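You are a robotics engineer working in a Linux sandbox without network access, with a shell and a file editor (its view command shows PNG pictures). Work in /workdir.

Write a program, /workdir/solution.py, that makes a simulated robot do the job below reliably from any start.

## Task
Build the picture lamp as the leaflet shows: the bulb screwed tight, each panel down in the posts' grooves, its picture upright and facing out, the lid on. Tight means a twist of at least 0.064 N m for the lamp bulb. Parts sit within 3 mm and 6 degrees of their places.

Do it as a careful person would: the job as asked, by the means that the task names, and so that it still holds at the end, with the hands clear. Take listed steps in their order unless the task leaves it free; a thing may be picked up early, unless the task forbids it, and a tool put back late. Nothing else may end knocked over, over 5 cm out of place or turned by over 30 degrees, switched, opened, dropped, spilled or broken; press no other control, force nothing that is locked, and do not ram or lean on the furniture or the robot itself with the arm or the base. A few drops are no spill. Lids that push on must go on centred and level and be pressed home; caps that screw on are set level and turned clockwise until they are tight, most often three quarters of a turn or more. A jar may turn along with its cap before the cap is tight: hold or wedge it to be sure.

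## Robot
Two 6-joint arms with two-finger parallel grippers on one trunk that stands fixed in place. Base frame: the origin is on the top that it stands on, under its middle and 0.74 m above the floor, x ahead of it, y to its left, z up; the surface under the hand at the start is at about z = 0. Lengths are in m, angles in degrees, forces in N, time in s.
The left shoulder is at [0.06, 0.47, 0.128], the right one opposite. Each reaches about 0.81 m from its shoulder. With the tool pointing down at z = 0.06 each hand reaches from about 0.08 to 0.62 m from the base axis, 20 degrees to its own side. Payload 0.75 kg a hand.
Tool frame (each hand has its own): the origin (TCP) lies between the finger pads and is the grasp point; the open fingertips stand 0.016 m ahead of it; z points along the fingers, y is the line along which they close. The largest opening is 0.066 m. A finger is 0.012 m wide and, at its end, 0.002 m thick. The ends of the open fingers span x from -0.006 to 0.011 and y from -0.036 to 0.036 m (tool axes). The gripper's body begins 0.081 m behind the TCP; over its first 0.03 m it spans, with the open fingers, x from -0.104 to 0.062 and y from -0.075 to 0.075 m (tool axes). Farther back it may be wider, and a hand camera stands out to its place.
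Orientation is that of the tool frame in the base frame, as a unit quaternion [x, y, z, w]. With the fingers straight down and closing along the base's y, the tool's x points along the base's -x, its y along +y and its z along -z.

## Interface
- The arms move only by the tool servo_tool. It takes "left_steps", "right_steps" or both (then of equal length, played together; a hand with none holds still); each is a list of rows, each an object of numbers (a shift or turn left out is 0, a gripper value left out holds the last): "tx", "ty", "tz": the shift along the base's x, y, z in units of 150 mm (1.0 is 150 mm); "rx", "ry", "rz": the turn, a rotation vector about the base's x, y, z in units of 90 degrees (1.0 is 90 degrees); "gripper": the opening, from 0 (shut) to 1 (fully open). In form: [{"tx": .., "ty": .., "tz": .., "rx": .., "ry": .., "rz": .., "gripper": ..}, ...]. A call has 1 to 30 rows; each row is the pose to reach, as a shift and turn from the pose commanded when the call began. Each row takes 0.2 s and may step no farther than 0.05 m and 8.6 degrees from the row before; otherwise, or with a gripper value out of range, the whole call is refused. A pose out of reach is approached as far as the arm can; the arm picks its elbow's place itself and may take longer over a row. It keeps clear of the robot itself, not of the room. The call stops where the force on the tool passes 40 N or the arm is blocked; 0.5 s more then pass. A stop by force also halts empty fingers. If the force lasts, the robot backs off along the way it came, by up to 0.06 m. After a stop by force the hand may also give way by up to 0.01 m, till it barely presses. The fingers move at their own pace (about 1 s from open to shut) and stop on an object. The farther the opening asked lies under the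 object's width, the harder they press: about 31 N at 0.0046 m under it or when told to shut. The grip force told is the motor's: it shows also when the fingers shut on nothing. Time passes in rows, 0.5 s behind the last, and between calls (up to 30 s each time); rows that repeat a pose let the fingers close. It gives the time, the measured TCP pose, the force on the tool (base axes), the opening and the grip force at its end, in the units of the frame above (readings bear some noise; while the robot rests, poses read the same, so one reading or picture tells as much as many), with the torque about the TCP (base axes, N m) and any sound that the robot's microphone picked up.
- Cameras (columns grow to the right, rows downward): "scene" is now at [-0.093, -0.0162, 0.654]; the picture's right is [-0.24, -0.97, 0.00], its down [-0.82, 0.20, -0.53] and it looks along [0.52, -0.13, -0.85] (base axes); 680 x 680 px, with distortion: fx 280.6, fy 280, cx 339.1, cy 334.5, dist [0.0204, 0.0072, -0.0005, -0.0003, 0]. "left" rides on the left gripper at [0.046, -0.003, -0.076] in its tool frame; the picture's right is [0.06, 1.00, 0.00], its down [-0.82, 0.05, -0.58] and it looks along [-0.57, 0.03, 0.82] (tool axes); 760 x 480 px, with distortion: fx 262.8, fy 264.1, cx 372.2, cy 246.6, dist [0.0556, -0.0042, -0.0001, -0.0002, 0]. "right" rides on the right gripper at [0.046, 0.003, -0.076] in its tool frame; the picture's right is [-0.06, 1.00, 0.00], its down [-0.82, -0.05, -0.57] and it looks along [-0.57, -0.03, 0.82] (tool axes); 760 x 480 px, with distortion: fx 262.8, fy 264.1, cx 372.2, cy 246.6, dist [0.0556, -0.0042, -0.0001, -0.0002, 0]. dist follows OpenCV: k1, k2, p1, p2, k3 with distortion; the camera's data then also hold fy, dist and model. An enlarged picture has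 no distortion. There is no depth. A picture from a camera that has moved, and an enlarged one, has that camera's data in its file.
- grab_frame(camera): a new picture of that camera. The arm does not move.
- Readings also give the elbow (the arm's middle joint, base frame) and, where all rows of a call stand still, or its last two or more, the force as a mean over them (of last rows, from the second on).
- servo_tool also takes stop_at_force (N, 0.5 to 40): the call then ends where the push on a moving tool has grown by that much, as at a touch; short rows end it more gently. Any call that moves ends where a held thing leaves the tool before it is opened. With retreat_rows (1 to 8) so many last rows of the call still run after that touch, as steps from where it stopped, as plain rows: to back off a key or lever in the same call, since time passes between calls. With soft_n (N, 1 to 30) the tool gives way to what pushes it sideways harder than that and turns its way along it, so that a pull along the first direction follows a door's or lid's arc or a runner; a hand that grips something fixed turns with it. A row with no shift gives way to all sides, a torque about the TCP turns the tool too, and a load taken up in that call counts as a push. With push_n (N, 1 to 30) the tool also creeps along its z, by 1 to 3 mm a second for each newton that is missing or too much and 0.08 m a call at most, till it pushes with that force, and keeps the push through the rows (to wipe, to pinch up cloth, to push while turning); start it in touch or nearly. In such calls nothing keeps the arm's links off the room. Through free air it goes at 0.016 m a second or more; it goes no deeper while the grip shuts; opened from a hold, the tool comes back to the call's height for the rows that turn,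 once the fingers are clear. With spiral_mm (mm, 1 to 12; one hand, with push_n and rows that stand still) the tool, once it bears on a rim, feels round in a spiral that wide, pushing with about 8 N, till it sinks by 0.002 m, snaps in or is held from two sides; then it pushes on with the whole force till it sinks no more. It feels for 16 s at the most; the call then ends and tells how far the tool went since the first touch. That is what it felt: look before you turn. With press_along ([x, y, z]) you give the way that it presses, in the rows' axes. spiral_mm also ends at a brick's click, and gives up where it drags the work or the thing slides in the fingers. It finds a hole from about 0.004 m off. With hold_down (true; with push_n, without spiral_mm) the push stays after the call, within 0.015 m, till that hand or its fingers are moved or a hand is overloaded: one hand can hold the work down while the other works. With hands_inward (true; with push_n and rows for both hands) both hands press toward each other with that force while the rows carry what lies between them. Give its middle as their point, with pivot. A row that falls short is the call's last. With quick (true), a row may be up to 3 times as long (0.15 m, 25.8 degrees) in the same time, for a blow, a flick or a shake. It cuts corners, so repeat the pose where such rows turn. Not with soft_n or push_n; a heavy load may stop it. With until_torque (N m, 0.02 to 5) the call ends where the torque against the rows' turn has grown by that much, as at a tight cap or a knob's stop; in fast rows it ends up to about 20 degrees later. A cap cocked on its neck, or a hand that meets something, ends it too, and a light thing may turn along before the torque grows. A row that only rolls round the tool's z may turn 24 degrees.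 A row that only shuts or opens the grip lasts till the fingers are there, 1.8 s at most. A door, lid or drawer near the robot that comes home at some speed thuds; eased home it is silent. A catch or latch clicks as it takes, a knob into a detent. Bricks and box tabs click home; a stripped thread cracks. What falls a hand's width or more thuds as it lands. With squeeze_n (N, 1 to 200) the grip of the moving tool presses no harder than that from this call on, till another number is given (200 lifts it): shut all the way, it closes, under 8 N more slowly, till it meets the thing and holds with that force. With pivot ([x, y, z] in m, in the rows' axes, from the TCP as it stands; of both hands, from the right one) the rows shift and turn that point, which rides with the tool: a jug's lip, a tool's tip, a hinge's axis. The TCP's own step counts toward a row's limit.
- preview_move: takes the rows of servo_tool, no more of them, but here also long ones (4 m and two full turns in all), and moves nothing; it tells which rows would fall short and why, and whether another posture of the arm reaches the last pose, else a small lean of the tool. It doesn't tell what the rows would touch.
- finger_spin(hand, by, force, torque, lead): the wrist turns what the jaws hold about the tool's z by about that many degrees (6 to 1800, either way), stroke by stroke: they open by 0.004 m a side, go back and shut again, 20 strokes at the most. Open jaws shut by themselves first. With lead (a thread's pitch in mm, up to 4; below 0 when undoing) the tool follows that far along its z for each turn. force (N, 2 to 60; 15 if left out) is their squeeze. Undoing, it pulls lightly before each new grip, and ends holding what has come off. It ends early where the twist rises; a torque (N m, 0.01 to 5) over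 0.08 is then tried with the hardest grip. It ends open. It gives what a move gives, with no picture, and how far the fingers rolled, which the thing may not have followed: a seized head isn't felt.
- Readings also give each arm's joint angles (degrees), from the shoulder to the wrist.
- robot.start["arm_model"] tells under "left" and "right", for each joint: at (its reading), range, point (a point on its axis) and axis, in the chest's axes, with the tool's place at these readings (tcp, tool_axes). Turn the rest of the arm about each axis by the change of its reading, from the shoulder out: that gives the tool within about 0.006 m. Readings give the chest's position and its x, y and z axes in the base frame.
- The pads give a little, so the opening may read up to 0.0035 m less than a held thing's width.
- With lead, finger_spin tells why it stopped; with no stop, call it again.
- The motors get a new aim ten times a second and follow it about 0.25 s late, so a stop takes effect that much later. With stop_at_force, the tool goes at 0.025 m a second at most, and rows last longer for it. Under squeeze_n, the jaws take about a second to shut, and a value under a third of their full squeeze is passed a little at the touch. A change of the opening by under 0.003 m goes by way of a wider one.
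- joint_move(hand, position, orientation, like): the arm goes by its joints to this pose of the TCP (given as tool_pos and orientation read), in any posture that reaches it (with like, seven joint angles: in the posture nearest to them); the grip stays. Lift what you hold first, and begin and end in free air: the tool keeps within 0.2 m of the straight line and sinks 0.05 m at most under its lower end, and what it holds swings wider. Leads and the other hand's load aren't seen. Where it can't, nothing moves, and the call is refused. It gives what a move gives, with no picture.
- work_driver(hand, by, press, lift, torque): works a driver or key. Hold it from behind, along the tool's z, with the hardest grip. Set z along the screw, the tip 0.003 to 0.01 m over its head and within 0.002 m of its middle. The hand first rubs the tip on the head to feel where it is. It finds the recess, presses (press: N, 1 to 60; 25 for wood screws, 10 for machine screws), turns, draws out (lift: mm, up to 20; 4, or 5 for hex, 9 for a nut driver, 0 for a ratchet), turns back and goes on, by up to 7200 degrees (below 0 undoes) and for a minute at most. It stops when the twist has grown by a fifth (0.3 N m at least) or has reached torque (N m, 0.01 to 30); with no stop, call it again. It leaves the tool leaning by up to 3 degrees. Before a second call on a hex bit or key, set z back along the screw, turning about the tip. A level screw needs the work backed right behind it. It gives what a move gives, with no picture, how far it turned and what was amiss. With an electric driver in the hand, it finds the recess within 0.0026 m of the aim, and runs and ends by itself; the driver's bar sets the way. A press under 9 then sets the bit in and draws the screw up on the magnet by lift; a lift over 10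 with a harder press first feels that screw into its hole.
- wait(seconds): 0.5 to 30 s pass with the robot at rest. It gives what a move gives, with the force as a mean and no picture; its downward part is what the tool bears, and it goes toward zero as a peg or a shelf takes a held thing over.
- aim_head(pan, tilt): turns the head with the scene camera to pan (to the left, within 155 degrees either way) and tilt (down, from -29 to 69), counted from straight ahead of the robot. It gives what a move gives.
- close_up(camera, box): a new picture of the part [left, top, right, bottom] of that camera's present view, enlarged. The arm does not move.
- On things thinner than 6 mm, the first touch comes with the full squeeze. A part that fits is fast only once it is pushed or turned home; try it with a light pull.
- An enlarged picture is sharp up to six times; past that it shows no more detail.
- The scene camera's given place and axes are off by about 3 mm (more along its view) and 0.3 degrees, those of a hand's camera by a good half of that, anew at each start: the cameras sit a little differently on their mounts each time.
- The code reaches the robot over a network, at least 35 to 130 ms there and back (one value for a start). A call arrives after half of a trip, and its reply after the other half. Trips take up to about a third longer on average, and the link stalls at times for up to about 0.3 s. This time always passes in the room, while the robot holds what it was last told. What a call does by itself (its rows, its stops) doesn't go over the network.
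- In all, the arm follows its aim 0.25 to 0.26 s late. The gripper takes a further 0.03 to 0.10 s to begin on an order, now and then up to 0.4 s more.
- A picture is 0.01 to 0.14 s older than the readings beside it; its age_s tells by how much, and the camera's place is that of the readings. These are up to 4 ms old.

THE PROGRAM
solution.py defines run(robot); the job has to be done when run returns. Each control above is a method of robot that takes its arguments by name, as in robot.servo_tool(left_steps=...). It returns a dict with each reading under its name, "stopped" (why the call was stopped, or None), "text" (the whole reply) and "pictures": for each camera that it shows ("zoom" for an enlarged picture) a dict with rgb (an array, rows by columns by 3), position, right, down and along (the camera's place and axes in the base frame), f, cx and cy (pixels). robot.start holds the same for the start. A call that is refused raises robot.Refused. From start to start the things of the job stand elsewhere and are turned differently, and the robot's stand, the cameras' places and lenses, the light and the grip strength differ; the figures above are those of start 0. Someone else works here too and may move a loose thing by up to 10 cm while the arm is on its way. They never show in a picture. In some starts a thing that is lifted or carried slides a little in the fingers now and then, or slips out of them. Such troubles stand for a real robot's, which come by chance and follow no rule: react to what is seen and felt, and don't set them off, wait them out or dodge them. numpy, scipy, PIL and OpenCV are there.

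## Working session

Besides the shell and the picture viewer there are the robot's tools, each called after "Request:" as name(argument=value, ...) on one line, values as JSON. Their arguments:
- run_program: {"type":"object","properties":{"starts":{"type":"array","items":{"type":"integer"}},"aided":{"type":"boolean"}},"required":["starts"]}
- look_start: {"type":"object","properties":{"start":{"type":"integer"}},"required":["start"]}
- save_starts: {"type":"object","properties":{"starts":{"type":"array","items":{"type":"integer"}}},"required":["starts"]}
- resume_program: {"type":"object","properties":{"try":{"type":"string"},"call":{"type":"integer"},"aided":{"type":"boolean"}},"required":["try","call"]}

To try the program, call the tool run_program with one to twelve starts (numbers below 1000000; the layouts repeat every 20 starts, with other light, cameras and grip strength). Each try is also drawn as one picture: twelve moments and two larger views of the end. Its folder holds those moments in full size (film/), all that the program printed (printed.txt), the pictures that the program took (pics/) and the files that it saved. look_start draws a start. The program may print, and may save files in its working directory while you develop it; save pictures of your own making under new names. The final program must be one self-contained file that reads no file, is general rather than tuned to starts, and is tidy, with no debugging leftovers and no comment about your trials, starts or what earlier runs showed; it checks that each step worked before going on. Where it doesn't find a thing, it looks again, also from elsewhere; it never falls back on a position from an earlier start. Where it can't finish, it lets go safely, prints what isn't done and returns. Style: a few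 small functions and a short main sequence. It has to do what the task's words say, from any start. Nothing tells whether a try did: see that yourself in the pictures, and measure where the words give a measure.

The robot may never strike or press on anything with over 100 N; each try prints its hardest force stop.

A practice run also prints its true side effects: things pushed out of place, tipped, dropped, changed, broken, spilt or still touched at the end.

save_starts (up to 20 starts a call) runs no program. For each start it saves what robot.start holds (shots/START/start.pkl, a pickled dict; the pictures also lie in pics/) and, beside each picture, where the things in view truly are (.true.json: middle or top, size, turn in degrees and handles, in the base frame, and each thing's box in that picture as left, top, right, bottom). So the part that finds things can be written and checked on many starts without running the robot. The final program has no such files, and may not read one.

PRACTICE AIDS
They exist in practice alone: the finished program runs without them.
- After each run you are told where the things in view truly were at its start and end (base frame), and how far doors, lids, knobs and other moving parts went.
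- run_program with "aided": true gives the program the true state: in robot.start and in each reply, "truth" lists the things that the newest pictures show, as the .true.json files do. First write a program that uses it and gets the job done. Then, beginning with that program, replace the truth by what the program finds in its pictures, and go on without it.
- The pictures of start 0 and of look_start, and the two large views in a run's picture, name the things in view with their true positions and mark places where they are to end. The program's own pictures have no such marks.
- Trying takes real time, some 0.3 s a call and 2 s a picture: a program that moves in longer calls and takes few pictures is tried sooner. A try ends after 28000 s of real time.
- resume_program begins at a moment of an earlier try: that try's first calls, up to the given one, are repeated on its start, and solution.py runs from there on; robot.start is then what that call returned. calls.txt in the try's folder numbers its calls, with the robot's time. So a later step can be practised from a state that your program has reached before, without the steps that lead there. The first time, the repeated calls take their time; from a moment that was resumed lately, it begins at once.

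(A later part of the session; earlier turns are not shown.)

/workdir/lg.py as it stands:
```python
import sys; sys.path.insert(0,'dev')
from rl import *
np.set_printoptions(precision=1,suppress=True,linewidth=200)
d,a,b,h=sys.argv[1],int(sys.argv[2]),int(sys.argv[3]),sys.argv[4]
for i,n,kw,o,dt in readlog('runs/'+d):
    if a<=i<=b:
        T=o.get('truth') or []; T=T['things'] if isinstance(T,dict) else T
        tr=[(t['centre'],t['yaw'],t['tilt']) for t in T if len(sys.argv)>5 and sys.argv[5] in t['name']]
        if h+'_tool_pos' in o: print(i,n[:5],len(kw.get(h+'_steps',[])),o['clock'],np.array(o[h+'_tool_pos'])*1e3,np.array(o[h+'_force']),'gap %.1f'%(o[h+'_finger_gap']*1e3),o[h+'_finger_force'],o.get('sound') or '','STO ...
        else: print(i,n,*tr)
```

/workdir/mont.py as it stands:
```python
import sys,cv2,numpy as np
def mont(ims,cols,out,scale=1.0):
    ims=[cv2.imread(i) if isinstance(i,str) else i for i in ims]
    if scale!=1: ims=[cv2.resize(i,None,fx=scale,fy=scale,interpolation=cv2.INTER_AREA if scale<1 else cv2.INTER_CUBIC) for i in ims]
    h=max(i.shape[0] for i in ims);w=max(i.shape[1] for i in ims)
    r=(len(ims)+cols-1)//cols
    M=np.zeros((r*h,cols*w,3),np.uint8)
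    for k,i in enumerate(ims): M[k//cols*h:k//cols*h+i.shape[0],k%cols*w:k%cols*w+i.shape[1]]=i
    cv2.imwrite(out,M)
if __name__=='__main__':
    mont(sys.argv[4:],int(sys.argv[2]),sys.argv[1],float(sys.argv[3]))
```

Request:
run_program(starts=[38,27,25,32,40,41,46,50,59,63], aided=true)

```text
start 38: the program ran to its end; ended at 751 s after 474 calls; force stops 0; side effects: none; picture: runs/025_start38/film.png
truly, at the start (base frame, m): lamp base middle [0.382, -0.182, 0.022], turned -74.0 degrees; corner post middle [0.24, -0.032, 0.053], turned 90.0 degrees; corner post middle [0.24, -0.079, 0.053], turned 90.0 degrees; corner post middle [0.24, -0.126, 0.053], turned 0.0 degrees; corner post middle [0.24, -0.173, 0.053], turned -90.0 degrees; white picture panel middle [0.371, 0.21, 0.044], turned -90.0 degrees; yellow picture panel middle [0.241, 0.315, 0.044], turned -90.0 degrees; blue picture panel middle [0.241, 0.21, 0.044], turned -90.0 degrees; green picture panel middle [0.371, 0.315, 0.044], turned -90.0 degrees; lamp lid middle [0.108, 0.109, 0.021], turned 174.0 degrees; lamp bulb middle [0.323, -0.01, 0.033], turned -58.0 degrees; leaflet middle [0.533, 0.181, 0.133], turned -84.0 degrees; wiring chart middle [0.47, -0.346, 0.098], turned 0.0 degrees
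truly, at the end (base frame, m): lamp base middle [0.152, -0.013, 0.022], turned 90.0 degrees; corner post middle [0.098, 0.027, 0.066], turned -1.0 degrees; corner post middle [0.197, 0.026, 0.065], turned 0.0 degrees; corner post middle [0.111, -0.052, 0.062], turned 179.0 degrees; corner post middle [0.191, -0.053, 0.062], turned -91.0 degrees; white picture panel middle [0.143, 0.028, 0.086], turned 177.0 degrees; yellow picture panel middle [0.241, 0.315, 0.044], turned -90.0 degrees; blue picture panel middle [0.241, 0.21, 0.044], turned -90.0 degrees; green picture panel middle [0.371, 0.315, 0.044], turned -90.0 degrees; lamp lid middle [0.108, 0.109, 0.021], turned 174.0 degrees; lamp bulb middle [0.152, -0.013, 0.06], turned 107.0 degrees; wiring chart middle [0.47, -0.346, 0.098], turned 0.0 degrees; sun gear middle [0.32, 0.545, 0.028], turned -90.0 degrees; shaft cap middle [0.24, 0.555, 0.006], turned 0.0 degrees; leaflet middle [0.533, 0.181, 0.133], turned -84.0 degrees; gearbox crank middle [0.41, 0.55, 0.016], turned -20.0 degrees
295 Trouble: the white panel does not sit right
355 Trouble: the white panel is nowhere to be seen
413 Trouble: the white panel is nowhere to be seen
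471 Trouble: the white panel is nowhere to be seen
471 NOT DONE the white panel
474 JUDGE 10 seen; bad [('corner post', 14.6, -99, 18), ('corner post', 5.9, 4, 7), ('white picture panel', 21.0, -15, 72), ('yellow picture panel', 300.9, 105, 2), ('blue picture panel', 203.5, 112, 2), ('green picture panel', 361.3, 124, 2), ('lamp lid', 165.0, -6, 0)] order False

start 27: the program ran to its end; ended at 704 s after 396 calls; force stops 0; side effects: none; picture: runs/025_start27/film.png
truly, at the start (base frame, m): lamp base middle [0.338, -0.069, 0.022], turned 163.0 degrees; corner post middle [0.24, -0.182, 0.053], turned 90.0 degrees; corner post middle [0.24, -0.229, 0.053], turned 90.0 degrees; corner post middle [0.24, -0.276, 0.053], turned 0.0 degrees; corner post middle [0.24, -0.323, 0.053], turned -90.0 degrees; white picture panel middle [0.371, 0.06, 0.044], turned -90.0 degrees; yellow picture panel middle [0.241, 0.165, 0.044], turned -90.0 degrees; blue picture panel middle [0.241, 0.06, 0.044], turned -90.0 degrees; green picture panel middle [0.371, 0.165, 0.044], turned -90.0 degrees; lamp lid middle [0.096, -0.238, 0.021], turned -71.0 degrees; lamp bulb middle [0.324, -0.237, 0.033], turned 136.0 degrees; leaflet middle [0.543, -0.019, 0.133], turned -87.0 degrees; wiring chart middle [0.47, -0.496, 0.098], turned 0.0 degrees; sun gear middle [0.32, 0.395, 0.028], turned -90.0 degrees; gearbox crank middle [0.41, 0.4, 0.016], turned -20.0 degrees; shaft cap middle [0.24, 0.405, 0.006], turned 0.0 degrees
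truly, at the end (base frame, m): lamp base middle [0.162, -0.004, 0.022], turned 101.0 degrees; corner post middle [0.115, 0.028, 0.062], turned 101.0 degrees; corner post middle [0.209, -0.035, 0.062], turned -79.0 degrees; corner post middle [0.13, -0.051, 0.062], turned -169.0 degrees; white picture panel middle [0.203, 0.005, 0.067], turned 101.0 degrees; blue picture panel middle [0.121, -0.011, 0.067], turned -79.0 degrees; green picture panel middle [0.17, -0.045, 0.067], turned 11.0 degrees; lamp lid middle [0.162, -0.003, 0.123], turned -79.0 degrees; lamp bulb middle [0.162, -0.004, 0.06], turned 132.0 degrees; shaft cap middle [0.24, 0.405, 0.006], turned 0.0 degrees; sun gear middle [0.32, 0.395, 0.028], turned -90.0 degrees; planet gear middle [0.298, 0.459, 0.009], turned -68.0 degrees; planet gear middle [0.232, 0.479, 0.009], turned -68.0 degrees; gearbox crank middle [0.41, 0.4, 0.016], turned -20.0 degrees; middle carrier middle [0.383, 0.482, 0.02], turned -70.0 degrees; planet gear middle [0.298, 0.527, 0.009], turned -79.0 degrees
391 built
396 JUDGE 10 seen; bad [] order True

start 25: the program ran to its end; ended at 739 s after 409 calls; force stops 0; side effects: none; picture: runs/025_start25/film.png
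truly, at the start (base frame, m): lamp base middle [0.246, -0.073, 0.022], turned 162.0 degrees; corner post middle [0.24, -0.182, 0.053], turned 90.0 degrees; corner post middle [0.24, -0.229, 0.053], turned 90.0 degrees; corner post middle [0.24, -0.276, 0.053], turned 0.0 degrees; corner post middle [0.24, -0.323, 0.053], turned -90.0 degrees; white picture panel middle [0.371, 0.06, 0.044], turned -90.0 degrees; yellow picture panel middle [0.241, 0.165, 0.044], turned -90.0 degrees; blue picture panel middle [0.241, 0.06, 0.044], turned -90.0 degrees; green picture panel middle [0.371, 0.165, 0.044], turned -90.0 degrees; lamp lid middle [0.405, -0.283, 0.021], turned 162.0 degrees; lamp bulb middle [0.288, -0.389, 0.033], turned -160.0 degrees; middle carrier middle [0.383, 0.482, 0.02], turned -70.0 degrees; output carrier middle [0.368, 0.6, 0.03], turned -90.0 degrees; gearbox crank middle [0.41, 0.4, 0.016], turned -20.0 degrees; thumb nut middle [0.475, 0.495, 0.009], turned 0.0 degrees; sun gear middle [0.32, 0.395, 0.028], turned -90.0 degrees
truly, at the end (base frame, m): lamp base middle [0.157, -0.002, 0.022], turned 102.0 degrees; corner post middle [0.11, 0.029, 0.062], turned 102.0 degrees; corner post middle [0.205, -0.033, 0.062], turned -78.0 degrees; corner post middle [0.126, -0.049, 0.062], turned -168.0 degrees; white picture panel middle [0.198, 0.006, 0.067], turned 103.0 degrees; blue picture panel middle [0.117, -0.01, 0.067], turned -78.0 degrees; green picture panel middle [0.166, -0.043, 0.067], turned 12.0 degrees; lamp lid middle [0.157, -0.002, 0.123], turned 102.0 degrees; shaft cap middle [0.24, 0.405, 0.006], turned 0.0 degrees; sun gear middle [0.32, 0.395, 0.028], turned -90.0 degrees; planet gear middle [0.232, 0.479, 0.009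], turned -68.0 degrees; planet gear middle [0.298, 0.459, 0.009], turned -68.0 degrees; gearbox crank middle [0.41, 0.4, 0.016], turned -20.0 degrees; planet gear middle [0.298, 0.527, 0.009], turned -79.0 degrees; middle carrier middle [0.383, 0.482, 0.02], turned -70.0 degrees; planet gear middle [0.232, 0.547, 0.009], turned -79.0 degrees
404 built
409 JUDGE 8 seen; bad [] order True

start 32: the program ran to its end; ended at 275 s after 168 calls; force stops 0; side effects: none; picture: runs/025_start32/film.png
truly, at the start (base frame, m): lamp base middle [0.316, -0.09, 0.022], turned 6.0 degrees; corner post middle [0.19, -0.182, 0.053], turned 90.0 degrees; corner post middle [0.19, -0.229, 0.053], turned 90.0 degrees; corner post middle [0.19, -0.276, 0.053], turned 0.0 degrees; corner post middle [0.19, -0.323, 0.053], turned -90.0 degrees; white picture panel middle [0.321, 0.06, 0.044], turned -90.0 degrees; yellow picture panel middle [0.191, 0.165, 0.044], turned -90.0 degrees; blue picture panel middle [0.191, 0.06, 0.044], turned -90.0 degrees; green picture panel middle [0.321, 0.165, 0.044], turned -90.0 degrees; lamp lid middle [0.081, -0.222, 0.021], turned -144.0 degrees; lamp bulb middle [0.154, -0.098, 0.033], turned -167.0 degrees; leaflet middle [0.545, -0.125, 0.133], turned -96.0 degrees; wiring chart middle [0.42, -0.496, 0.098], turned 0.0 degrees; gearbox crank middle [0.36, 0.4, 0.016], turned -20.0 degrees; sun gear middle [0.27, 0.395, 0.028], turned -90.0 degrees
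truly, at the end (base frame, m): lamp base middle [0.134, -0.03, 0.022], turned 45.0 degrees; corner post middle [0.19, -0.182, 0.053], turned 90.0 degrees; corner post middle [0.19, -0.229, 0.053], turned 90.0 degrees; corner post middle [0.19, -0.276, 0.053], turned 0.0 degrees; corner post middle [0.19, -0.323, 0.053], turned -90.0 degrees; white picture panel middle [0.321, 0.06, 0.044], turned -90.0 degrees; yellow picture panel middle [0.191, 0.165, 0.044], turned -90.0 degrees; blue picture panel middle [0.191, 0.06, 0.044], turned -90.0 degrees; green picture panel middle [0.321, 0.165, 0.044], turned -90.0 degrees; lamp lid middle [0.081, -0.222, 0.021], turned -144.0 degrees; lamp bulb middle [0.304, -0.093, 0.012], turned -178.0 degrees; sun gear middle [0.27, 0.395, 0.028], turned -90.0 degrees; shaft cap middle [0.19, 0.405, 0.006], turned 0.0 degrees; planet gear middle [0.248, 0.459, 0.009], turned -68.0 degrees; gearbox crank middle [0.36, 0.4, 0.016], turned -20.0 degrees; planet gear middle [0.182, 0.479, 0.009], turned -68.0 degrees
44 Trouble: the bulb is not where it was expected
105 Trouble: the base is out of sight
129 Trouble: the base is out of sight
153 Trouble: the base is out of sight
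153 NOT DONE setting the bulb in
168 JUDGE 10 seen; bad [('corner post', 111.0, -155, 0), ('corner post', 153.3, -151, 0), ('corner post', 197.7, 122, 0), ('corner post', 243.1, 34, 0), ('white picture panel', 170.5, 154, 2), ('yellow picture panel', 169.5, 106, 2), ('blue picture panel', 70.5, 122, 2), ('green picture panel', 229.8, 134, 2), ('lamp lid', 223.8, -9, 0), ('lamp bulb', 187.5, 0, 93)] order False

start 40: the program ran to its end; ended at 565 s after 337 calls; force stops 0; side effects: none; picture: runs/025_start40/film.png
truly, at the start (base frame, m): lamp base middle [0.173, -0.069, 0.022], turned 137.0 degrees; corner post middle [0.24, -0.182, 0.053], turned 90.0 degrees; corner post middle [0.24, -0.229, 0.053], turned 90.0 degrees; corner post middle [0.24, -0.276, 0.053], turned 0.0 degrees; corner post middle [0.24, -0.323, 0.053], turned -90.0 degrees; white picture panel middle [0.371, 0.06, 0.044], turned -90.0 degrees; yellow picture panel middle [0.241, 0.165, 0.044], turned -90.0 degrees; blue picture panel middle [0.241, 0.06, 0.044], turned -90.0 degrees; green picture panel middle [0.371, 0.165, 0.044], turned -90.0 degrees; lamp lid middle [0.367, -0.341, 0.021], turned -120.0 degrees; lamp bulb middle [0.333, -0.193, 0.033], turned -163.0 degrees; wiring chart middle [0.47, -0.496, 0.098], turned 0.0 degrees; leaflet middle [0.554, -0.013, 0.133], turned -86.0 degrees; sun gear middle [0.32, 0.395, 0.028], turned -90.0 degrees
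truly, at the end (base frame, m): lamp base middle [0.162, -0.004, 0.022], turned 101.0 degrees; corner post middle [0.193, 0.043, 0.062], turned 12.0 degrees; corner post middle [0.115, 0.027, 0.062], turned 101.0 degrees; corner post middle [0.24, -0.276, 0.053], turned 0.0 degrees; corner post middle [0.209, -0.035, 0.062], turned -79.0 degrees; white picture panel middle [0.371, 0.06, 0.044], turned -90.0 degrees; yellow picture panel middle [0.241, 0.165, 0.044], turned -90.0 degrees; blue picture panel middle [0.241, 0.06, 0.044], turned -90.0 degrees; green picture panel middle [0.371, 0.165, 0.044], turned -90.0 degrees; lamp lid middle [0.367, -0.341, 0.021], turned -120.0 degrees; lamp bulb middle [0.162, -0.004, 0.06], turned -166.0 degrees; shaft cap middle [0.24, 0.405, 0.006], turned 0.0 degrees; sun gear middle [0.32, 0.395, 0.028], turned -90.0 degrees; planet gear middle [0.298, 0.459, 0.009], turned -68.0 degrees; planet gear middle [0.232, 0.479, 0.009], turned -68.0 degrees; gearbox crank middle [0.41, 0.4, 0.016], turned -20.0 degrees
215 Trouble: the post is not where it was expected
263 Trouble: the post is not where it was expected
286 Trouble: the post is not where it was expected
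309 Trouble: the post is not where it was expected
332 Trouble: the post is not where it was expected
332 NOT DONE post 4
337 JUDGE 10 seen; bad [('corner post', 242.5, 119, 0), ('white picture panel', 178.8, 163, 2), ('yellow picture panel', 156.6, 115, 2), ('blue picture panel', 71.7, 141, 2), ('green picture panel', 234.1, 141, 2), ('lamp lid', 407.4, -41, 0)] order False

start 41: the program ran to its end; ended at 714 s after 405 calls; force stops 0; side effects: none; picture: runs/025_start41/film.png
truly, at the start (base frame, m): lamp base middle [0.382, -0.02, 0.022], turned -83.0 degrees; corner post middle [0.24, -0.132, 0.053], turned 90.0 degrees; corner post middle [0.24, -0.179, 0.053], turned 90.0 degrees; corner post middle [0.24, -0.226, 0.053], turned 0.0 degrees; corner post middle [0.24, -0.273, 0.053], turned -90.0 degrees; white picture panel middle [0.371, 0.11, 0.044], turned -90.0 degrees; yellow picture panel middle [0.241, 0.215, 0.044], turned -90.0 degrees; blue picture panel middle [0.241, 0.11, 0.044], turned -90.0 degrees; green picture panel middle [0.371, 0.215, 0.044], turned -90.0 degrees; lamp lid middle [0.373, -0.245, 0.021], turned -14.0 degrees; lamp bulb middle [0.188, -0.221, 0.033], turned 29.0 degrees; leaflet middle [0.642, -0.095, 0.133], turned -77.0 degrees; wiring chart middle [0.47, -0.446, 0.098], turned 0.0 degrees; sun gear middle [0.32, 0.445, 0.028], turned -90.0 degrees; gearbox crank middle [0.41, 0.45, 0.016], turned -20.0 degrees
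truly, at the end (base frame, m): lamp base middle [0.165, 0.0, 0.022], turned -46.0 degrees; corner post middle [0.166, 0.057, 0.062], turned 45.0 degrees; corner post middle [0.109, 0.001, 0.062], turned 134.0 degrees; corner post middle [0.222, 0.0, 0.062], turned -46.0 degrees; corner post middle [0.165, -0.056, 0.062], turned -136.0 degrees; white picture panel middle [0.195, 0.029, 0.067], turned 134.0 degrees; yellow picture panel middle [0.136, 0.029, 0.067], turned -136.0 degrees; blue picture panel middle [0.136, -0.029, 0.067], turned -46.0 degrees; green picture panel middle [0.195, -0.03, 0.067], turned 44.0 degrees; lamp lid middle [0.166, -0.001, 0.123], turned -45.0 degrees; shaft cap middle [0.24, 0.455, 0.006], turned 0.0 degrees; sun gear middle [0.32, 0.445, 0.028], turned -90.0 degrees; planet gear middle [0.298, 0.509, 0.009], turned -68.0 degrees; planet gear middle [0.232, 0.529, 0.009], turned -68.0 degrees; wiring chart middle [0.47, -0.446, 0.098], turned 0.0 degrees; gearbox crank middle [0.41, 0.45, 0.016], turned -20.0 degrees
400 built
405 JUDGE 9 seen; bad [] order True

start 46: the program ran to its end; ended at 761 s after 433 calls; force stops 0; side effects: none; picture: runs/025_start46/film.png
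truly, at the start (base frame, m): lamp base middle [0.07, 0.17, 0.022], turned -117.0 degrees; corner post middle [0.24, 0.068, 0.053], turned 90.0 degrees; corner post middle [0.24, 0.021, 0.053], turned 90.0 degrees; corner post middle [0.24, -0.026, 0.053], turned 0.0 degrees; corner post middle [0.24, -0.073, 0.053], turned -90.0 degrees; white picture panel middle [0.371, 0.31, 0.044], turned -90.0 degrees; yellow picture panel middle [0.241, 0.415, 0.044], turned -90.0 degrees; blue picture panel middle [0.241, 0.31, 0.044], turned -90.0 degrees; green picture panel middle [0.371, 0.415, 0.044], turned -90.0 degrees; lamp lid middle [0.364, 0.072, 0.021], turned 150.0 degrees; lamp bulb middle [0.362, -0.096, 0.033], turned -101.0 degrees; wiring chart middle [0.47, -0.246, 0.098], turned 0.0 degrees; leaflet middle [0.601, 0.168, 0.133], turned -87.0 degrees; sun gear middle [0.32, 0.645, 0.028], turned -90.0 degrees; shaft cap middle [0.24, 0.655, 0.006], turned 0.0 degrees; gearbox crank middle [0.41, 0.65, 0.016], turned -20.0 degrees
truly, at the end (base frame, m): lamp base middle [0.156, -0.001, 0.022], turned 176.0 degrees; corner post middle [0.119, 0.041, 0.062], turned 85.0 degrees; corner post middle [0.199, 0.035, 0.062], turned -4.0 degrees; corner post middle [0.113, -0.039, 0.062], turned 176.0 degrees; corner post middle [0.193, -0.044, 0.062], turned -94.0 degrees; white picture panel middle [0.115, 0.002, 0.067], turned -95.0 degrees; yellow picture panel middle [0.153, -0.043, 0.067], turned -5.0 degrees; blue picture panel middle [0.198, -0.005, 0.067], turned 86.0 degrees; green picture panel middle [0.159, 0.039, 0.067], turned 176.0 degrees; lamp lid middle [0.156, -0.001, 0.123], turned 86.0 degrees; lamp bulb middle [0.156, -0.001, 0.06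], turned 151.0 degrees; wiring chart middle [0.47, -0.246, 0.098], turned 0.0 degrees; sun gear middle [0.32, 0.645, 0.028], turned -90.0 degrees; shaft cap middle [0.24, 0.655, 0.006], turned 0.0 degrees
428 built
433 JUDGE 10 seen; bad [] order True

start 50: the program ran to its end; ended at 752 s after 423 calls; force stops 0; side effects: none; picture: runs/025_start50/film.png
truly, at the start (base frame, m): lamp base middle [0.136, -0.011, 0.022], turned 81.0 degrees; corner post middle [0.24, -0.132, 0.053], turned 90.0 degrees; corner post middle [0.24, -0.179, 0.053], turned 90.0 degrees; corner post middle [0.24, -0.226, 0.053], turned 0.0 degrees; corner post middle [0.24, -0.273, 0.053], turned -90.0 degrees; white picture panel middle [0.371, 0.11, 0.044], turned -90.0 degrees; yellow picture panel middle [0.241, 0.215, 0.044], turned -90.0 degrees; blue picture panel middle [0.241, 0.11, 0.044], turned -90.0 degrees; green picture panel middle [0.371, 0.215, 0.044], turned -90.0 degrees; lamp lid middle [0.346, -0.111, 0.021], turned -98.0 degrees; lamp bulb middle [0.324, -0.311, 0.033], turned 71.0 degrees; wiring chart middle [0.47, -0.446, 0.098], turned 0.0 degrees; leaflet middle [0.638, -0.064, 0.133], turned -81.0 degrees; sun gear middle [0.32, 0.445, 0.028], turned -90.0 degrees; gearbox crank middle [0.41, 0.45, 0.016], turned -20.0 degrees; shaft cap middle [0.24, 0.455, 0.006], turned 0.0 degrees
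truly, at the end (base frame, m): lamp base middle [0.173, 0.0, 0.022], turned 41.0 degrees; corner post middle [0.177, 0.057, 0.062], turned 42.0 degrees; corner post middle [0.117, 0.004, 0.062], turned 131.0 degrees; corner post middle [0.229, -0.004, 0.062], turned -49.0 degrees; corner post middle [0.169, -0.056, 0.062], turned -139.0 degrees; white picture panel middle [0.2, -0.031, 0.067], turned 42.0 degrees; blue picture panel middle [0.146, 0.031, 0.067], turned -139.0 degrees; green picture panel middle [0.142, -0.028, 0.067], turned -49.0 degrees; lamp lid middle [0.174, 0.0, 0.123], turned -139.0 degrees; shaft cap middle [0.24, 0.455, 0.006], turned 0.0 degrees; sun gear middle [0.32, 0.445, 0.028], turned -90.0 degrees; planet gear middle [0.298, 0.509, 0.009], turned -68.0 degrees; planet gear middle [0.232, 0.529, 0.009], turned -68.0 degrees; wiring chart middle [0.47, -0.446, 0.098], turned 0.0 degrees; gearbox crank middle [0.41, 0.45, 0.016], turned -20.0 degrees; middle carrier middle [0.383, 0.532, 0.02], turned -70.0 degrees
418 built
423 JUDGE 9 seen; bad [] order True

start 59: the program ran to its end; ended at 707 s after 400 calls; force stops 0; side effects: none; picture: runs/025_start59/film.png
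truly, at the start (base frame, m): lamp base middle [0.403, -0.042, 0.022], turned -172.0 degrees; corner post middle [0.24, -0.132, 0.053], turned 90.0 degrees; corner post middle [0.24, -0.179, 0.053], turned 90.0 degrees; corner post middle [0.24, -0.226, 0.053], turned 0.0 degrees; corner post middle [0.24, -0.273, 0.053], turned -90.0 degrees; white picture panel middle [0.371, 0.11, 0.044], turned -90.0 degrees; yellow picture panel middle [0.241, 0.215, 0.044], turned -90.0 degrees; blue picture panel middle [0.241, 0.11, 0.044], turned -90.0 degrees; green picture panel middle [0.371, 0.215, 0.044], turned -90.0 degrees; lamp lid middle [0.388, -0.242, 0.021], turned 174.0 degrees; lamp bulb middle [0.209, -0.061, 0.033], turned -113.0 degrees; leaflet middle [0.606, -0.044, 0.133], turned -91.0 degrees; wiring chart middle [0.47, -0.446, 0.098], turned 0.0 degrees; sun gear middle [0.32, 0.445, 0.028], turned -90.0 degrees; gearbox crank middle [0.41, 0.45, 0.016], turned -20.0 degrees; shaft cap middle [0.24, 0.455, 0.006], turned 0.0 degrees
truly, at the end (base frame, m): lamp base middle [0.164, -0.002, 0.022], turned -138.0 degrees; corner post middle [0.166, 0.054, 0.062], turned 44.0 degrees; corner post middle [0.107, 0.0, 0.062], turned 132.0 degrees; corner post middle [0.22, -0.005, 0.062], turned -48.0 degrees; corner post middle [0.161, -0.059, 0.062], turned -138.0 degrees; white picture panel middle [0.133, -0.031, 0.067], turned -48.0 degrees; yellow picture panel middle [0.191, -0.033, 0.067], turned 42.0 degrees; green picture panel middle [0.136, 0.028, 0.067], turned -138.0 degrees; lamp lid middle [0.164, -0.002, 0.123], turned 132.0 degrees; shaft cap middle [0.24, 0.455, 0.006], turned 0.0 degrees; sun gear middle [0.32, 0.445, 0.028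], turned -90.0 degrees; planet gear middle [0.298, 0.509, 0.009], turned -68.0 degrees; planet gear middle [0.232, 0.529, 0.009], turned -68.0 degrees; wiring chart middle [0.47, -0.446, 0.098], turned 0.0 degrees; gearbox crank middle [0.41, 0.45, 0.016], turned -20.0 degrees; middle carrier middle [0.383, 0.532, 0.02], turned -70.0 degrees
395 built
400 JUDGE 10 seen; bad [] order True

start 63: the program ran to its end; ended at 729 s after 409 calls; force stops 0; side effects: none; picture: runs/025_start63/film.png
truly, at the start (base frame, m): lamp base middle [0.21, -0.015, 0.023], turned 150.0 degrees; corner post middle [0.19, -0.132, 0.053], turned 90.0 degrees; corner post middle [0.19, -0.179, 0.053], turned 90.0 degrees; corner post middle [0.19, -0.226, 0.053], turned 0.0 degrees; corner post middle [0.19, -0.273, 0.053], turned -90.0 degrees; white picture panel middle [0.321, 0.11, 0.044], turned -90.0 degrees; yellow picture panel middle [0.191, 0.215, 0.044], turned -90.0 degrees; blue picture panel middle [0.191, 0.11, 0.044], turned -90.0 degrees; green picture panel middle [0.321, 0.215, 0.044], turned -90.0 degrees; lamp lid middle [0.332, -0.213, 0.021], turned -133.0 degrees; lamp bulb middle [0.351, -0.032, 0.033], turned 31.0 degrees; leaflet middle [0.581, -0.001, 0.133], turned -91.0 degrees; wiring chart middle [0.42, -0.446, 0.098], turned 0.0 degrees; sun gear middle [0.27, 0.445, 0.028], turned -90.0 degrees; gearbox crank middle [0.36, 0.45, 0.016], turned -20.0 degrees; shaft cap middle [0.19, 0.455, 0.006], turned 0.0 degrees
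truly, at the end (base frame, m): lamp base middle [0.156, -0.011, 0.022], turned 148.0 degrees; corner post middle [0.144, 0.044, 0.062], turned 58.0 degrees; corner post middle [0.211, 0.001, 0.062], turned -32.0 degrees; corner post middle [0.101, -0.023, 0.062], turned 148.0 degrees; corner post middle [0.168, -0.066, 0.062], turned -123.0 degrees; white picture panel middle [0.121, 0.011, 0.067], turned -122.0 degrees; yellow picture panel middle [0.134, -0.046, 0.067], turned -33.0 degrees; blue picture panel middle [0.191, -0.034, 0.067], turned 57.0 degrees; green picture panel middle [0.178, 0.024, 0.067], turned 147.0 degrees; lamp lid middle [0.156, -0.011, 0.123], turned -122.0 degrees; lamp bulb middle [0.156, -0.011, 0.06], turned 74.0 degrees; sun gear middle [0.27, 0.445, 0.028], turned -90.0 degrees; shaft cap middle [0.19, 0.455, 0.006], turned 0.0 degrees; wiring chart middle [0.42, -0.446, 0.098], turned 0.0 degrees; planet gear middle [0.248, 0.509, 0.009], turned -68.0 degrees; gearbox crank middle [0.36, 0.45, 0.016], turned -20.0 degrees
404 built
409 JUDGE 8 seen; bad [] order True
```

```bash
cd /workdir; grep -A22 'STEP 8' runs/025_start38/dev.txt | cut -c1-170; echo; head -24 runs/025_start32/dev.txt | cut -c1-200; echo; grep -A28 'STEP 6' runs/025_start40/dev.txt | cut -c1-170
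```

```text
264 STEP 8 the white panel real 516
266   pick white panel left cost 4.3 lean 0 [366.  203.7   3. ]
269   f066 l approach white panel 1 found 0.56 177 [10.9  5.9  1.9 -0.1  0.9 -0.1] gap 43.3
270   f067 l approach white panel 1 found 0.93 162 [ 8.   5.2 -0.3 -0.1  1.3 -0.1] gap 43.3
272   f068 l approach white panel 1 found 0.93 186 [-0.2  0.1  0.9 -0.1  0.3 -0. ] gap 20.9
278   f069 l check_load white panel 1 found 0.89 211 [-0.   0.5 -2.5  0.  -0.   0.1] gap 2.2
279   f070 l sight_lamp base 6 found 0.77 741 [ 0.6  0.3 -0.1 -0.3 -0.2 -0.1] gap 2.2
281   f071 l check_load white panel 1 found 0.90 211 [ 0.2 -0.1 -2.3 -0.  -0.   0. ] gap 2.2
282   f072 l sight_lamp base 6 found 0.77 773 [ 0.1 -0.1 -0.2  0.   0.  -0. ] gap 2.2
283    dip 1 [-0.2 -0.3  0.9 -0.   0.1  0.1]
284    entered [73.8]
285    pressed [0.9]
291   f073 l sight_lamp base 6 found 0.64 992 [-0.3 -1.3  0.3 -0.2 -0.1  0.3] gap 66.1
292   f074 l sight_lamp base 6 found 0.65 969 [-0.3 -1.3  0.2 -0.3 -0.1  0.4] gap 66.1
293   f075 l settle white panel 1 found 0.09 330 [-0.  -0.   0.8  0.3 -0.1 -0.1] gap 66.1
294   f076 l settle white panel 1 found 0.37 312 [-0.2 -0.9 14.1  2.6 -3.4 -8.8] gap 66.1
295   f077 l settle white panel 1 found 0.40 357 [-0.9 -1.8 10.2  3.1 -6.9 -6.6] gap 66.1
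295 !! Trouble: the white panel does not sit right
313   f078 survey [155.  -14.8] ['lid 0.87', 'yel -1.00', 'blu -1.00', 'gre -1.00']
316   f079 l sight_lamp base 6 found 0.53 1116 [ 0.9 -0.   0.5 -0.1  0.  -0.1] gap 66.1
317   f080 l sight_lamp base 6 found 0.53 1088 [ 0.6 -0.2  0.5 -0.3 -0.  -0.1] gap 66.1
318   f081 l sight_lamp base 6 found 0.54 1049 [ 0.4 -0.3  0.4 -0.4  0.  -0. ] gap 66.1
319   f082 l settle white panel 1 found 0.25 111 [-0.  -0.  -0.3  0.1 -0.2 -0.2] gap 66.1

0 STEP 0 finding the parts real 6
14   f001 survey [322.1 -87.3] ['lid 0.92', 'whi 0.80', 'yel -1.00', 'blu -1.00', 'gre -1.00', 'pos 0.67', 'pos 0.67', 'pos 0.66', 'pos 0.61', 'bul 0.86']
14 STEP 1 setting out the base real 43
17   f002 r sight_lamp base 1 found 0.84 592 [ 5.9  4.3 -1.6  0.8 -3.2 -1.8] gap 66.3
20   f003 r sight_lamp base 1 found 0.72 691 [-1.4 -2.2  0.3 -0.6 -0.2  0.1] gap 66.3
20   pick base right cost 0.0 lean 0 [320.7 -87.2   0.3]
23   f004 r approach base 1 found 0.93 499 [ 1.   0.5  0.8  0.1 -0.  -0.1] gap 66.3
25   f005 r approach base 1 found 0.90 487 [ 0.4 -0.2  0.2 -0.1  0.  -0.2] gap 44.2
31   f006 r check_load base 1 found 0.82 394 [ 0.7  0.4 -0.4  0.4 -0.1 -0.1] gap 25.3
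39   f007 r sight_lamp base 1 found 0.83 697 [-1.   0.4 -0.2  0.3 -0.  -0.4] gap 65.7
39 STEP 2 setting the bulb in real 86
39   pick bulb right cost 0.0 lean 0 [158.6 -94.8   0. ]
42   f008 r approach bulb 1 found 0.00 154 [ 0.  0.  0. -0.  0.  0.] gap 65.7
43   f009 r approach bulb 1 found 0.00 141 [ 0.  0.  0. -0.  0.  0.] gap 65.7
44   f010 r approach bulb 1 found 0.00 122 [ 0.  0.  0. -0.  0.  0.] gap 65.7
44 !! Trouble: the bulb is not where it was expected
62   f011 survey [139.6 -26.2] ['lid 0.92', 'whi 0.80', 'yel -1.00', 'blu -1.00', 'gre -1.00', 'pos 0.67', 'pos 0.67', 'pos 0.66', 'pos 0.61']
70   f012 survey [139.6 -26.2] ['lid 0.92', 'whi 0.80', 'yel -1.00', 'blu -1.00', 'gre -1.00', 'pos 0.67', 'pos 0.67', 'pos 0.67', 'pos 0.61']
84   f013 survey [139.6 -26.2] ['lid 0.92', 'whi 0.80', 'yel -1.00', 'blu -1.00', 'gre -1.00', 'pos 0.67', 'pos 0.67', 'pos 0.67', 'pos 0.61']
89   f014 survey [139.6 -26.2] ['lid 0.92', 'whi 0.80', 'yel -1.00', 'blu -1.00', 'gre -1.00', 'pos 0.67', 'pos 0.67', 'pos 0.67', 'pos 0.61', 'bul 0.46L']
89   pick bulb right cost 1.0 lean 72 [307.4 -78.7   4.6]
92   f015 r approach bulb 1 found 0.35 212 [ 8.5  7.3  7.2 -0.3 -0.1 -0.6] gap 65.7
93   f016 r approach bulb 1 found 0.53 186 [ 8.8 20.2  7.9  3.7 -0.4 -1.3] gap 65.7
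94   f017 r approach bulb 1 found 0.71 162 [ 8.3 21.1 10.2 -1.3  0.9 -1.3] gap 65.7

210 STEP 6 post 3 real 391
210   pick post right cost 0.1 lean 0 [ 236.1 -270.6    4.8]
213   f045 r approach post 1 found 0.34 241 [ 4.2  0.9 -2.3 -0.1 -0.   1.1] gap 55.9
214   f046 r approach post 1 found 0.34 225 [ 3.9  0.7 -3.6 -0.3  0.2  1.6] gap 55.9
215   f047 r approach post 1 found 0.33 188 [ 1.5  1.1 -7.8 -0.7  0.7 -1.3] gap 55.9
215 !! Trouble: the post is not where it was expected
233   f048 survey [155.2  -0.7] ['lid 0.74', 'whi -1.00', 'yel -1.00', 'blu -1.00', 'gre -1.00', 'pos 0.65', 'pos 0.46L']
233   pick post right cost 0.0 lean 0 [ 233.9 -319.2    4.7]
236   f049 r approach post 1 found 0.83 347 [ 4.1 -1.1 -0.9 -0.2  0.5 -1.3] gap 56.1
238   f050 r approach post 1 found 0.83 405 [ 0.1  0.2  0.   0.1 -0.  -0. ] gap 33.9
244   f051 r check_load post 1 found 0.86 320 [-0.4  0.4  1.1  0.7 -0.   0.3] gap 15.0
245   f052 r sight_lamp base 4 found 0.84 619 [ 1.5 -0.3 -0.1  0.1  0.2  0.7] gap 15.0
247   f053 r check_load post 1 found 0.85 318 [ 0.1 -0.  -0.  -0.  -0.   0.1] gap 15.0
248   f054 r sight_lamp base 4 found 0.78 686 [-1.1 -0.1  0.2  0.1  0.2  0.2] gap 15.0
249    dip 1 [ 0.2 -0.1 -2.5  0.1 -0.3 -0.3]
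250    entered [-0.2]
251    pressed [-0.2]
257   f055 r sight_lamp base 4 found 0.80 882 [ 0.5  0.3  0.5  0.   0.  -0.2] gap 65.7
258   f056 r settle post 1 found 0.78 416 [ 0.   0.1 -0.3 -0.2  0.1  0.4] gap 65.7
258    seated [-0.1  0.1 -0.3 -0.2 -0.2  0.4]
258 STEP 7 post 4 real 497
258   pick post right cost 11.6 lean 72 [ 315.3 -331.5   -7.6]
261   f057 r approach post 1 found 0.18 176 [-0.7  0.2 -0.9 -0.1  0.1 -0.2] gap 55.9
262   f058 r approach post 1 found 0.32 235 [-5.5 -0.  -0.1  0.2  0.1 -5.1] gap 55.9
263   f059 r approach post 1 found 0.53 274 [-16.1   8.3 -12.7   0.5   0.3  -5.7] gap 55.9
263 !! Trouble: the post is not where it was expected
281   f060 survey [155.4  -0.7] ['lid 0.79', 'whi -1.00', 'yel -1.00', 'blu -1.00', 'gre -1.00', 'pos 0.50L']
281   pick post right cost 15.0 lean 72 [ 224.6 -262.6   -3.9]
284   f061 r approach post 1 found 0.04 184 [ 0.1 -0.2 -0.  -0.  -0.   0. ] gap 56.0
```

```bash
cd /workdir && python mont.py v/m.jpg 3 0.7 runs/025_start38/f0{69,71,72,73}.jpg runs/025_start40/f04{5,7}.jpg runs/025_start32/f0{08,15,17}.jpg; python lg.py runs/025_start38 279 291 left 'white picture panel' | cut -c1-250
```

```text
Traceback (most recent call last):
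  File "/workdir/lg.py", line 5, in <module>
    for i,n,kw,o,dt in readlog('runs/'+d):
                       ~~~~~~~^^^^^^^^^^^
  File "/workdir/dev/rl.py", line 3, in readlog
    f=open(d+'/log.pkl','rb'); L=[]
FileNotFoundError: [Errno 2] No such file or directory: 'runs/runs/025_start38/log.pkl'
```

View /workdir/v/m.jpg

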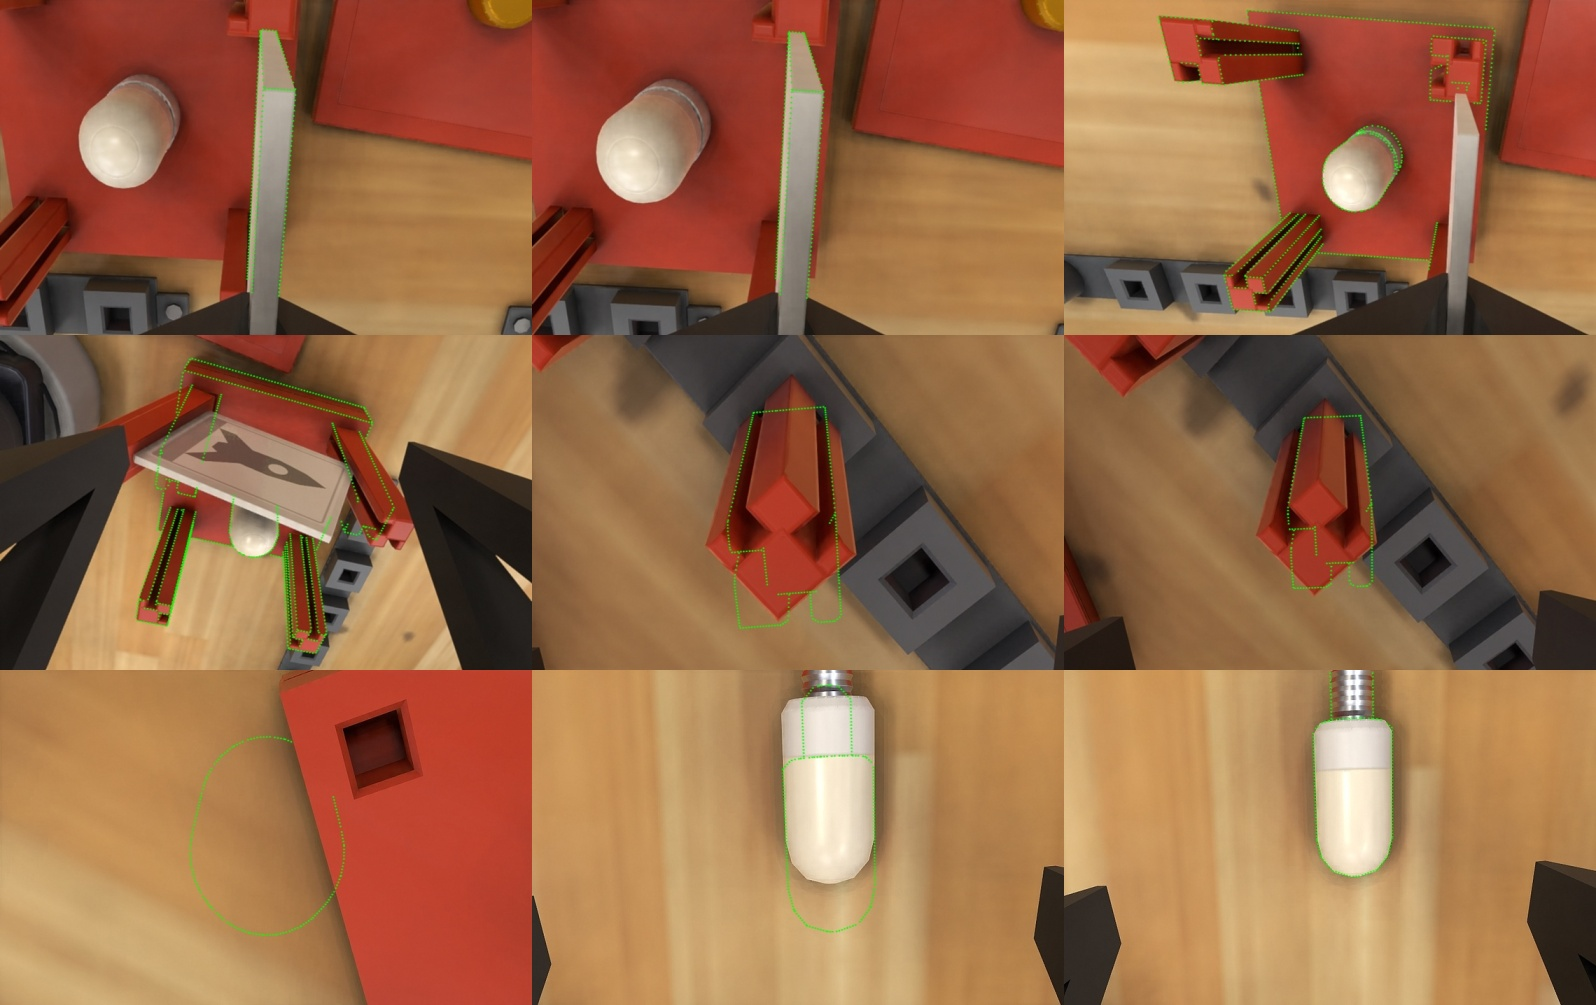

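```bash
cd /workdir && cat lg.py; python lg.py 025_start38 272 291 left 'white picture panel' | cut -c1-250; ls runs/025_start38/film; python sm.py 025
```

```text
import sys; sys.path.insert(0,'dev')
from rl import *
np.set_printoptions(precision=1,suppress=True,linewidth=200)
d,a,b,h=sys.argv[1],int(sys.argv[2]),int(sys.argv[3]),sys.argv[4]
for i,n,kw,o,dt in readlog('runs/'+d):
    if a<=i<=b:
        T=o.get('truth') or []; T=T['things'] if isinstance(T,dict) else T
        tr=[(t['centre'],t['yaw'],t['tilt']) for t in T if len(sys.argv)>5 and sys.argv[5] in t['name']]
        if h+'_tool_pos' in o: print(i,n[:5],len(kw.get(h+'_steps',[])),o['clock'],np.array(o[h+'_tool_pos'])*1e3,np.array(o[h+'_force']),'gap %.1f'%(o[h+'_finger_gap']*1e3),o[h+'_finger_force'],o.get('sound') or '','STOP' if o['stopped'] else '',*tr)
        else: print(i,n,*tr)
272 close_up ([0.371, 0.21, 0.044], -90.0, 2)
273 servo 10 498.3 [372.6 219.7  78.9] [-1.3  1.2 -0.7] gap 20.9 0.1   ([0.371, 0.21, 0.044], -90.0, 2)
274 servo 2 499.7 [373.2 219.2  78.9] [ 2.5 -2.4 -0.2] gap 2.2 27.3   ([0.371, 0.21, 0.044], -90.0, 2)
275 servo 5 501.3 [374.8 217.9 114.6] [ 0.7 -1.9 -5.6] gap 2.2 27.4   ([0.373, 0.209, 0.08], -90.0, 2)
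276 servo 6 503.1 [376.3 217.8 216.3] [ 1.  -0.1 -5.3] gap 2.2 27.0   ([0.375, 0.208, 0.182], -90.0, 1)
277 servo 18 507.3 [162.5  37.7 216.1] [ 1.2 -2.6 -0.3] gap 2.2 26.9   ([0.153, 0.028, 0.181], 179.0, 0)
278 close_up ([0.153, 0.028, 0.181], 179.0, 0)
279 close_up ([0.153, 0.028, 0.181], 179.0, 0)
280 servo 5 510.9 [162.3  40.7 196.9] [ 0.7 -4.2  2.1] gap 2.2 26.9   ([0.153, 0.03, 0.162], 179.0, 1)
281 close_up ([0.153, 0.03, 0.162], 179.0, 1)
282 close_up ([0.153, 0.03, 0.162], 179.0, 1)
283 servo 7 514.9 [162.8  38.7 185.8] [-0.2  0.7  0.6] gap 2.2 26.8   ([0.153, 0.029, 0.151], 179.0, 0)
284 servo 8 517.1 [165.4  39.2 174.6] [ 1.   3.7 -0.7] gap 2.2 27.1   ([0.15, 0.029, 0.141], 179.0, 16)
285 servo 19 521.5 [167.5  38.3 101.8] [2.3 3.2 2.1] gap 2.2 26.8   ([0.139, 0.028, 0.083], 178.0, 68)
286 servo 4 522.9 [168.4  39.1 102.3] [ 0.   2.1 -0.5] gap 2.2 27.3   ([0.14, 0.029, 0.083], 178.0, 68)
287 servo 2 524.5 [168.9  38.8 101.9] [-1.   3.3 -1.2] gap 21.0 0.1   ([0.143, 0.028, 0.086], 177.0, 72)
288 servo 5 526.1 [169.3  37.8 137.3] [-0.4 -1.  -5.2] gap 21.0 0.0   ([0.143, 0.028, 0.086], 177.0, 72)
289 servo 1 527.0 [169.6  36.7 157.2] [-0.5 -0.4 -5. ] gap 21.0 0.0   ([0.143, 0.028, 0.086], 177.0, 72)
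290 servo 17 530.9 [143.7  76.6 180.1] [-0.7  0.7 -1.1] gap 66.1 0.1   ([0.143, 0.028, 0.086], 177.0, 72)
291 close_up ([0.143, 0.028, 0.086], 177.0, 72)
00_0s.png
01_41s.png
02_82s.png
03_126s.png
04_184s.png
05_262s.png
06_324s.png
07_446s.png
08_584s.png
09_654s.png
10_722s.png
11_751s.png
approach base 20 found 0.89 min 0.83 025_50/f006 med 0.4 0.3 0.4 0.0 0.0 -0.0 sd 0.5 0.8 0.7 0.2 0.3 0.1 worst -0.2 2.2 1.9 0.1 1.0 -0.0 025_59/f004
approach bulb 27 found 0.84 min 0.00 025_32/f008 med 0.8 0.5 0.0 0.0 0.0 0.0 sd 2.7 5.6 2.8 0.8 0.2 0.4 worst 8.3 21.1 10.2 -1.3 0.9 -1.3 025_32/f017
approach lid 14 found 0.91 min 0.89 025_41/f094 med 0.4 0.3 -0.0 0.0 0.0 0.0 sd 1.5 1.6 1.4 0.2 0.2 0.2 worst -0.4 4.8 -1.7 0.0 -0.1 0.5 025_46/f094
approach panel 60 found 0.86 min 0.56 025_38/f066 med -0.1 -0.2 -0.8 -0.1 0.1 -0.1 sd 2.9 2.3 1.5 0.5 0.4 0.3 worst 10.9 5.9 1.9 -0.1 0.9 -0.1 025_38/f066
approach post 87 found 0.80 min 0.04 025_40/f061 med 0.2 0.2 0.1 0.0 0.1 0.0 sd 3.0 2.1 3.7 0.4 0.3 2.3 worst 4.5 -2.9 19.9 -1.3 -0.2 1.8 025_40/f063
check_bulb bulb 9 found 0.90 min 0.84 025_50/f032 med -0.1 -0.2 0.2 0.1 0.0 0.2 sd 0.0 0.2 0.2 0.1 0.0 0.3 worst -0.1 -0.4 0.5 0.2 -0.1 -0.6 025_50/f032
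check_load base 10 found 0.78 min 0.72 025_50/f007 med 0.2 0.0 0.0 -0.2 0.0 -0.0 sd 0.5 0.4 0.3 0.2 0.2 0.2 worst -0.6 0.1 0.0 -0.3 0.1 -0.5 025_38/f006
check_load bulb 29 found 0.74 min 0.58 025_27/f010 med 0.0 0.0 -0.2 0.1 0.0 0.0 sd 0.2 0.3 1.0 0.4 0.4 0.0 worst 0.4 -0.4 -3.4 -0.3 -0.3 0.0 025_32/f027
check_load lid 14 found 0.91 min 0.86 025_50/f104 med 0.1 0.0 0.0 0.0 0.0 0.0 sd 0.2 0.2 0.5 0.1 0.2 1.0 worst 0.2 -0.1 -1.8 0.1 0.8 -3.8 025_25/f094
check_load panel 58 found 0.89 min 0.69 025_25/f062 med 0.0 0.1 1.0 0.0 0.0 0.0 sd 0.4 0.5 2.8 0.2 0.3 0.1 worst -0.4 -0.2 8.6 0.0 -0.0 0.0 025_63/f065
check_load post 73 found 0.83 min 0.63 025_38/f033 med 0.0 0.0 0.1 0.0 0.0 0.0 sd 0.4 0.4 0.8 0.3 0.5 0.1 worst -1.0 -0.1 3.3 0.2 2.4 -0.0 025_38/f033
dip bulb 9 med -0.2 0.1 -4.1 0.1 0.2 0.1 sd 0.7 0.7 1.5 0.5 0.5 0.1 worst -1.1 -0.8 -7.5 0.5 0.5 -0.0 025_41:58
dip lid 7 med 0.1 0.1 -4.8 -0.3 0.3 0.0 sd 0.3 0.4 1.2 0.4 0.2 0.1 worst -0.1 -0.2 -7.1 -0.3 0.6 0.1 025_63:394
dip panel 29 med 0.0 -0.1 -4.9 0.0 0.1 0.1 sd 0.5 0.6 1.8 0.5 0.6 0.1 worst -0.2 -0.3 0.9 -0.0 0.1 0.1 025_38:283
dip post 35 med 0.0 0.1 -2.6 0.1 0.0 0.1 sd 0.5 0.5 1.4 0.3 0.4 0.1 worst -0.2 0.1 -7.5 -0.4 0.5 0.1 025_40:174
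entered bulb 9 med -0.5 sd 0.7 worst -1.6 025_27:58
entered lid 7 med -0.6 sd 0.2 worst -1.0 025_25:396
entered panel 29 med 71.1 sd 1.6 worst 67.4 025_46:331
entered post 35 med 0.1 sd 0.7 worst 2.6 025_25:191
pressed bulb 9 med -0.6 sd 0.6 worst -1.5 025_27:59
pressed lid 7 med -0.7 sd 0.3 worst -1.2 025_25:397
pressed panel 31 med -1.9 sd 3.1 worst 8.6 025_25:284
pressed post 35 med 0.0 sd 0.6 worst 2.2 025_38:179
seated bulb 18 med -0.2 -0.1 0.2 0.0 0.0 0.1 sd 0.2 0.3 0.2 0.1 0.1 0.3 worst -0.7 1.0 0.5 -0.0 0.1 -0.1 025_50:82
seated lid 7 med 0.2 0.0 -0.3 -0.2 0.4 -0.1 sd 0.1 0.6 0.3 0.5 0.2 0.1 worst 0.1 -0.8 -0.1 0.9 0.4 -0.4 025_46:428
seated panel 28 med 0.0 0.0 0.5 0.0 0.0 0.0 sd 0.1 0.0 0.9 0.2 0.3 0.2 worst 0.2 -0.0 3.5 0.2 -0.4 0.2 025_25:292
seated post 35 med 0.0 0.1 -0.3 -0.1 0.0 0.1 sd 0.1 0.2 0.5 0.2 0.2 0.8 worst -0.0 0.3 -0.4 0.0 0.3 2.4 025_38:187
settle bulb 10 found 0.88 min 0.68 025_50/f020 med -0.1 -0.2 0.3 0.0 0.0 0.0 sd 0.1 0.4 0.3 0.2 0.1 0.2 worst -0.2 -1.2 0.5 -0.0 -0.1 -0.1 025_50/f021
settle lid 7 found 0.80 min 0.72 025_50/f108 med 0.1 -0.1 -0.3 -0.5 0.2 -0.1 sd 0.4 0.5 0.3 0.5 0.2 0.1 worst 0.1 -0.9 -0.1 0.9 0.3 -0.4 025_46/f101
settle panel 40 found 0.91 min 0.09 025_38/f075 med 0.0 0.0 0.5 0.0 -0.1 0.0 sd 0.3 0.4 5.2 0.8 1.5 2.2 worst 0.5 -0.5 18.0 -0.9 2.1 -1.5 025_38/f095
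settle post 38 found 0.79 min 0.61 025_38/f039 med 0.0 0.1 -0.3 -0.2 0.0 0.1 sd 0.2 0.2 0.5 0.3 0.1 0.9 worst -0.3 -0.0 -0.4 -0.3 0.0 2.4 025_38/f039
sight_lamp base 32 found 0.77 min 0.65 025_50/f003 med -0.2 -0.4 -0.1 -0.0 0.0 0.0 sd 4.1 5.7 2.0 1.0 1.0 1.4 worst -0.1 -21.1 -3.5 -3.2 0.2 -2.9 025_59/f002
sight_lamp bulb 120 found 0.86 min 0.64 025_50/f031 med 0.2 -0.1 0.1 0.0 0.0 0.0 sd 2.6 3.3 1.0 0.5 0.3 0.7 worst -24.9 27.2 7.7 4.7 1.4 2.1 025_63/f008
sight_lamp lid 16 found 0.78 min 0.64 025_63/f098 med 0.0 0.6 0.0 0.1 0.0 0.0 sd 0.5 1.2 0.4 0.4 0.2 0.2 worst -0.1 -1.7 0.4 -1.0 -0.0 0.3 025_46/f100
sight_lamp panel 105 found 0.77 min 0.48 025_38/f090 med 0.1 -0.1 0.1 0.0 0.0 0.0 sd 2.4 2.3 0.9 0.4 0.5 0.2 worst 20.4 10.7 -2.3 2.3 -3.1 1.1 025_25/f058
sight_lamp post 110 found 0.80 min 0.63 025_46/f033 med 0.0 0.0 0.0 0.0 0.0 0.0 sd 0.7 0.8 0.3 0.2 0.1 0.2 worst -0.9 -2.6 0.7 -0.3 0.4 0.2 025_63/f040
```

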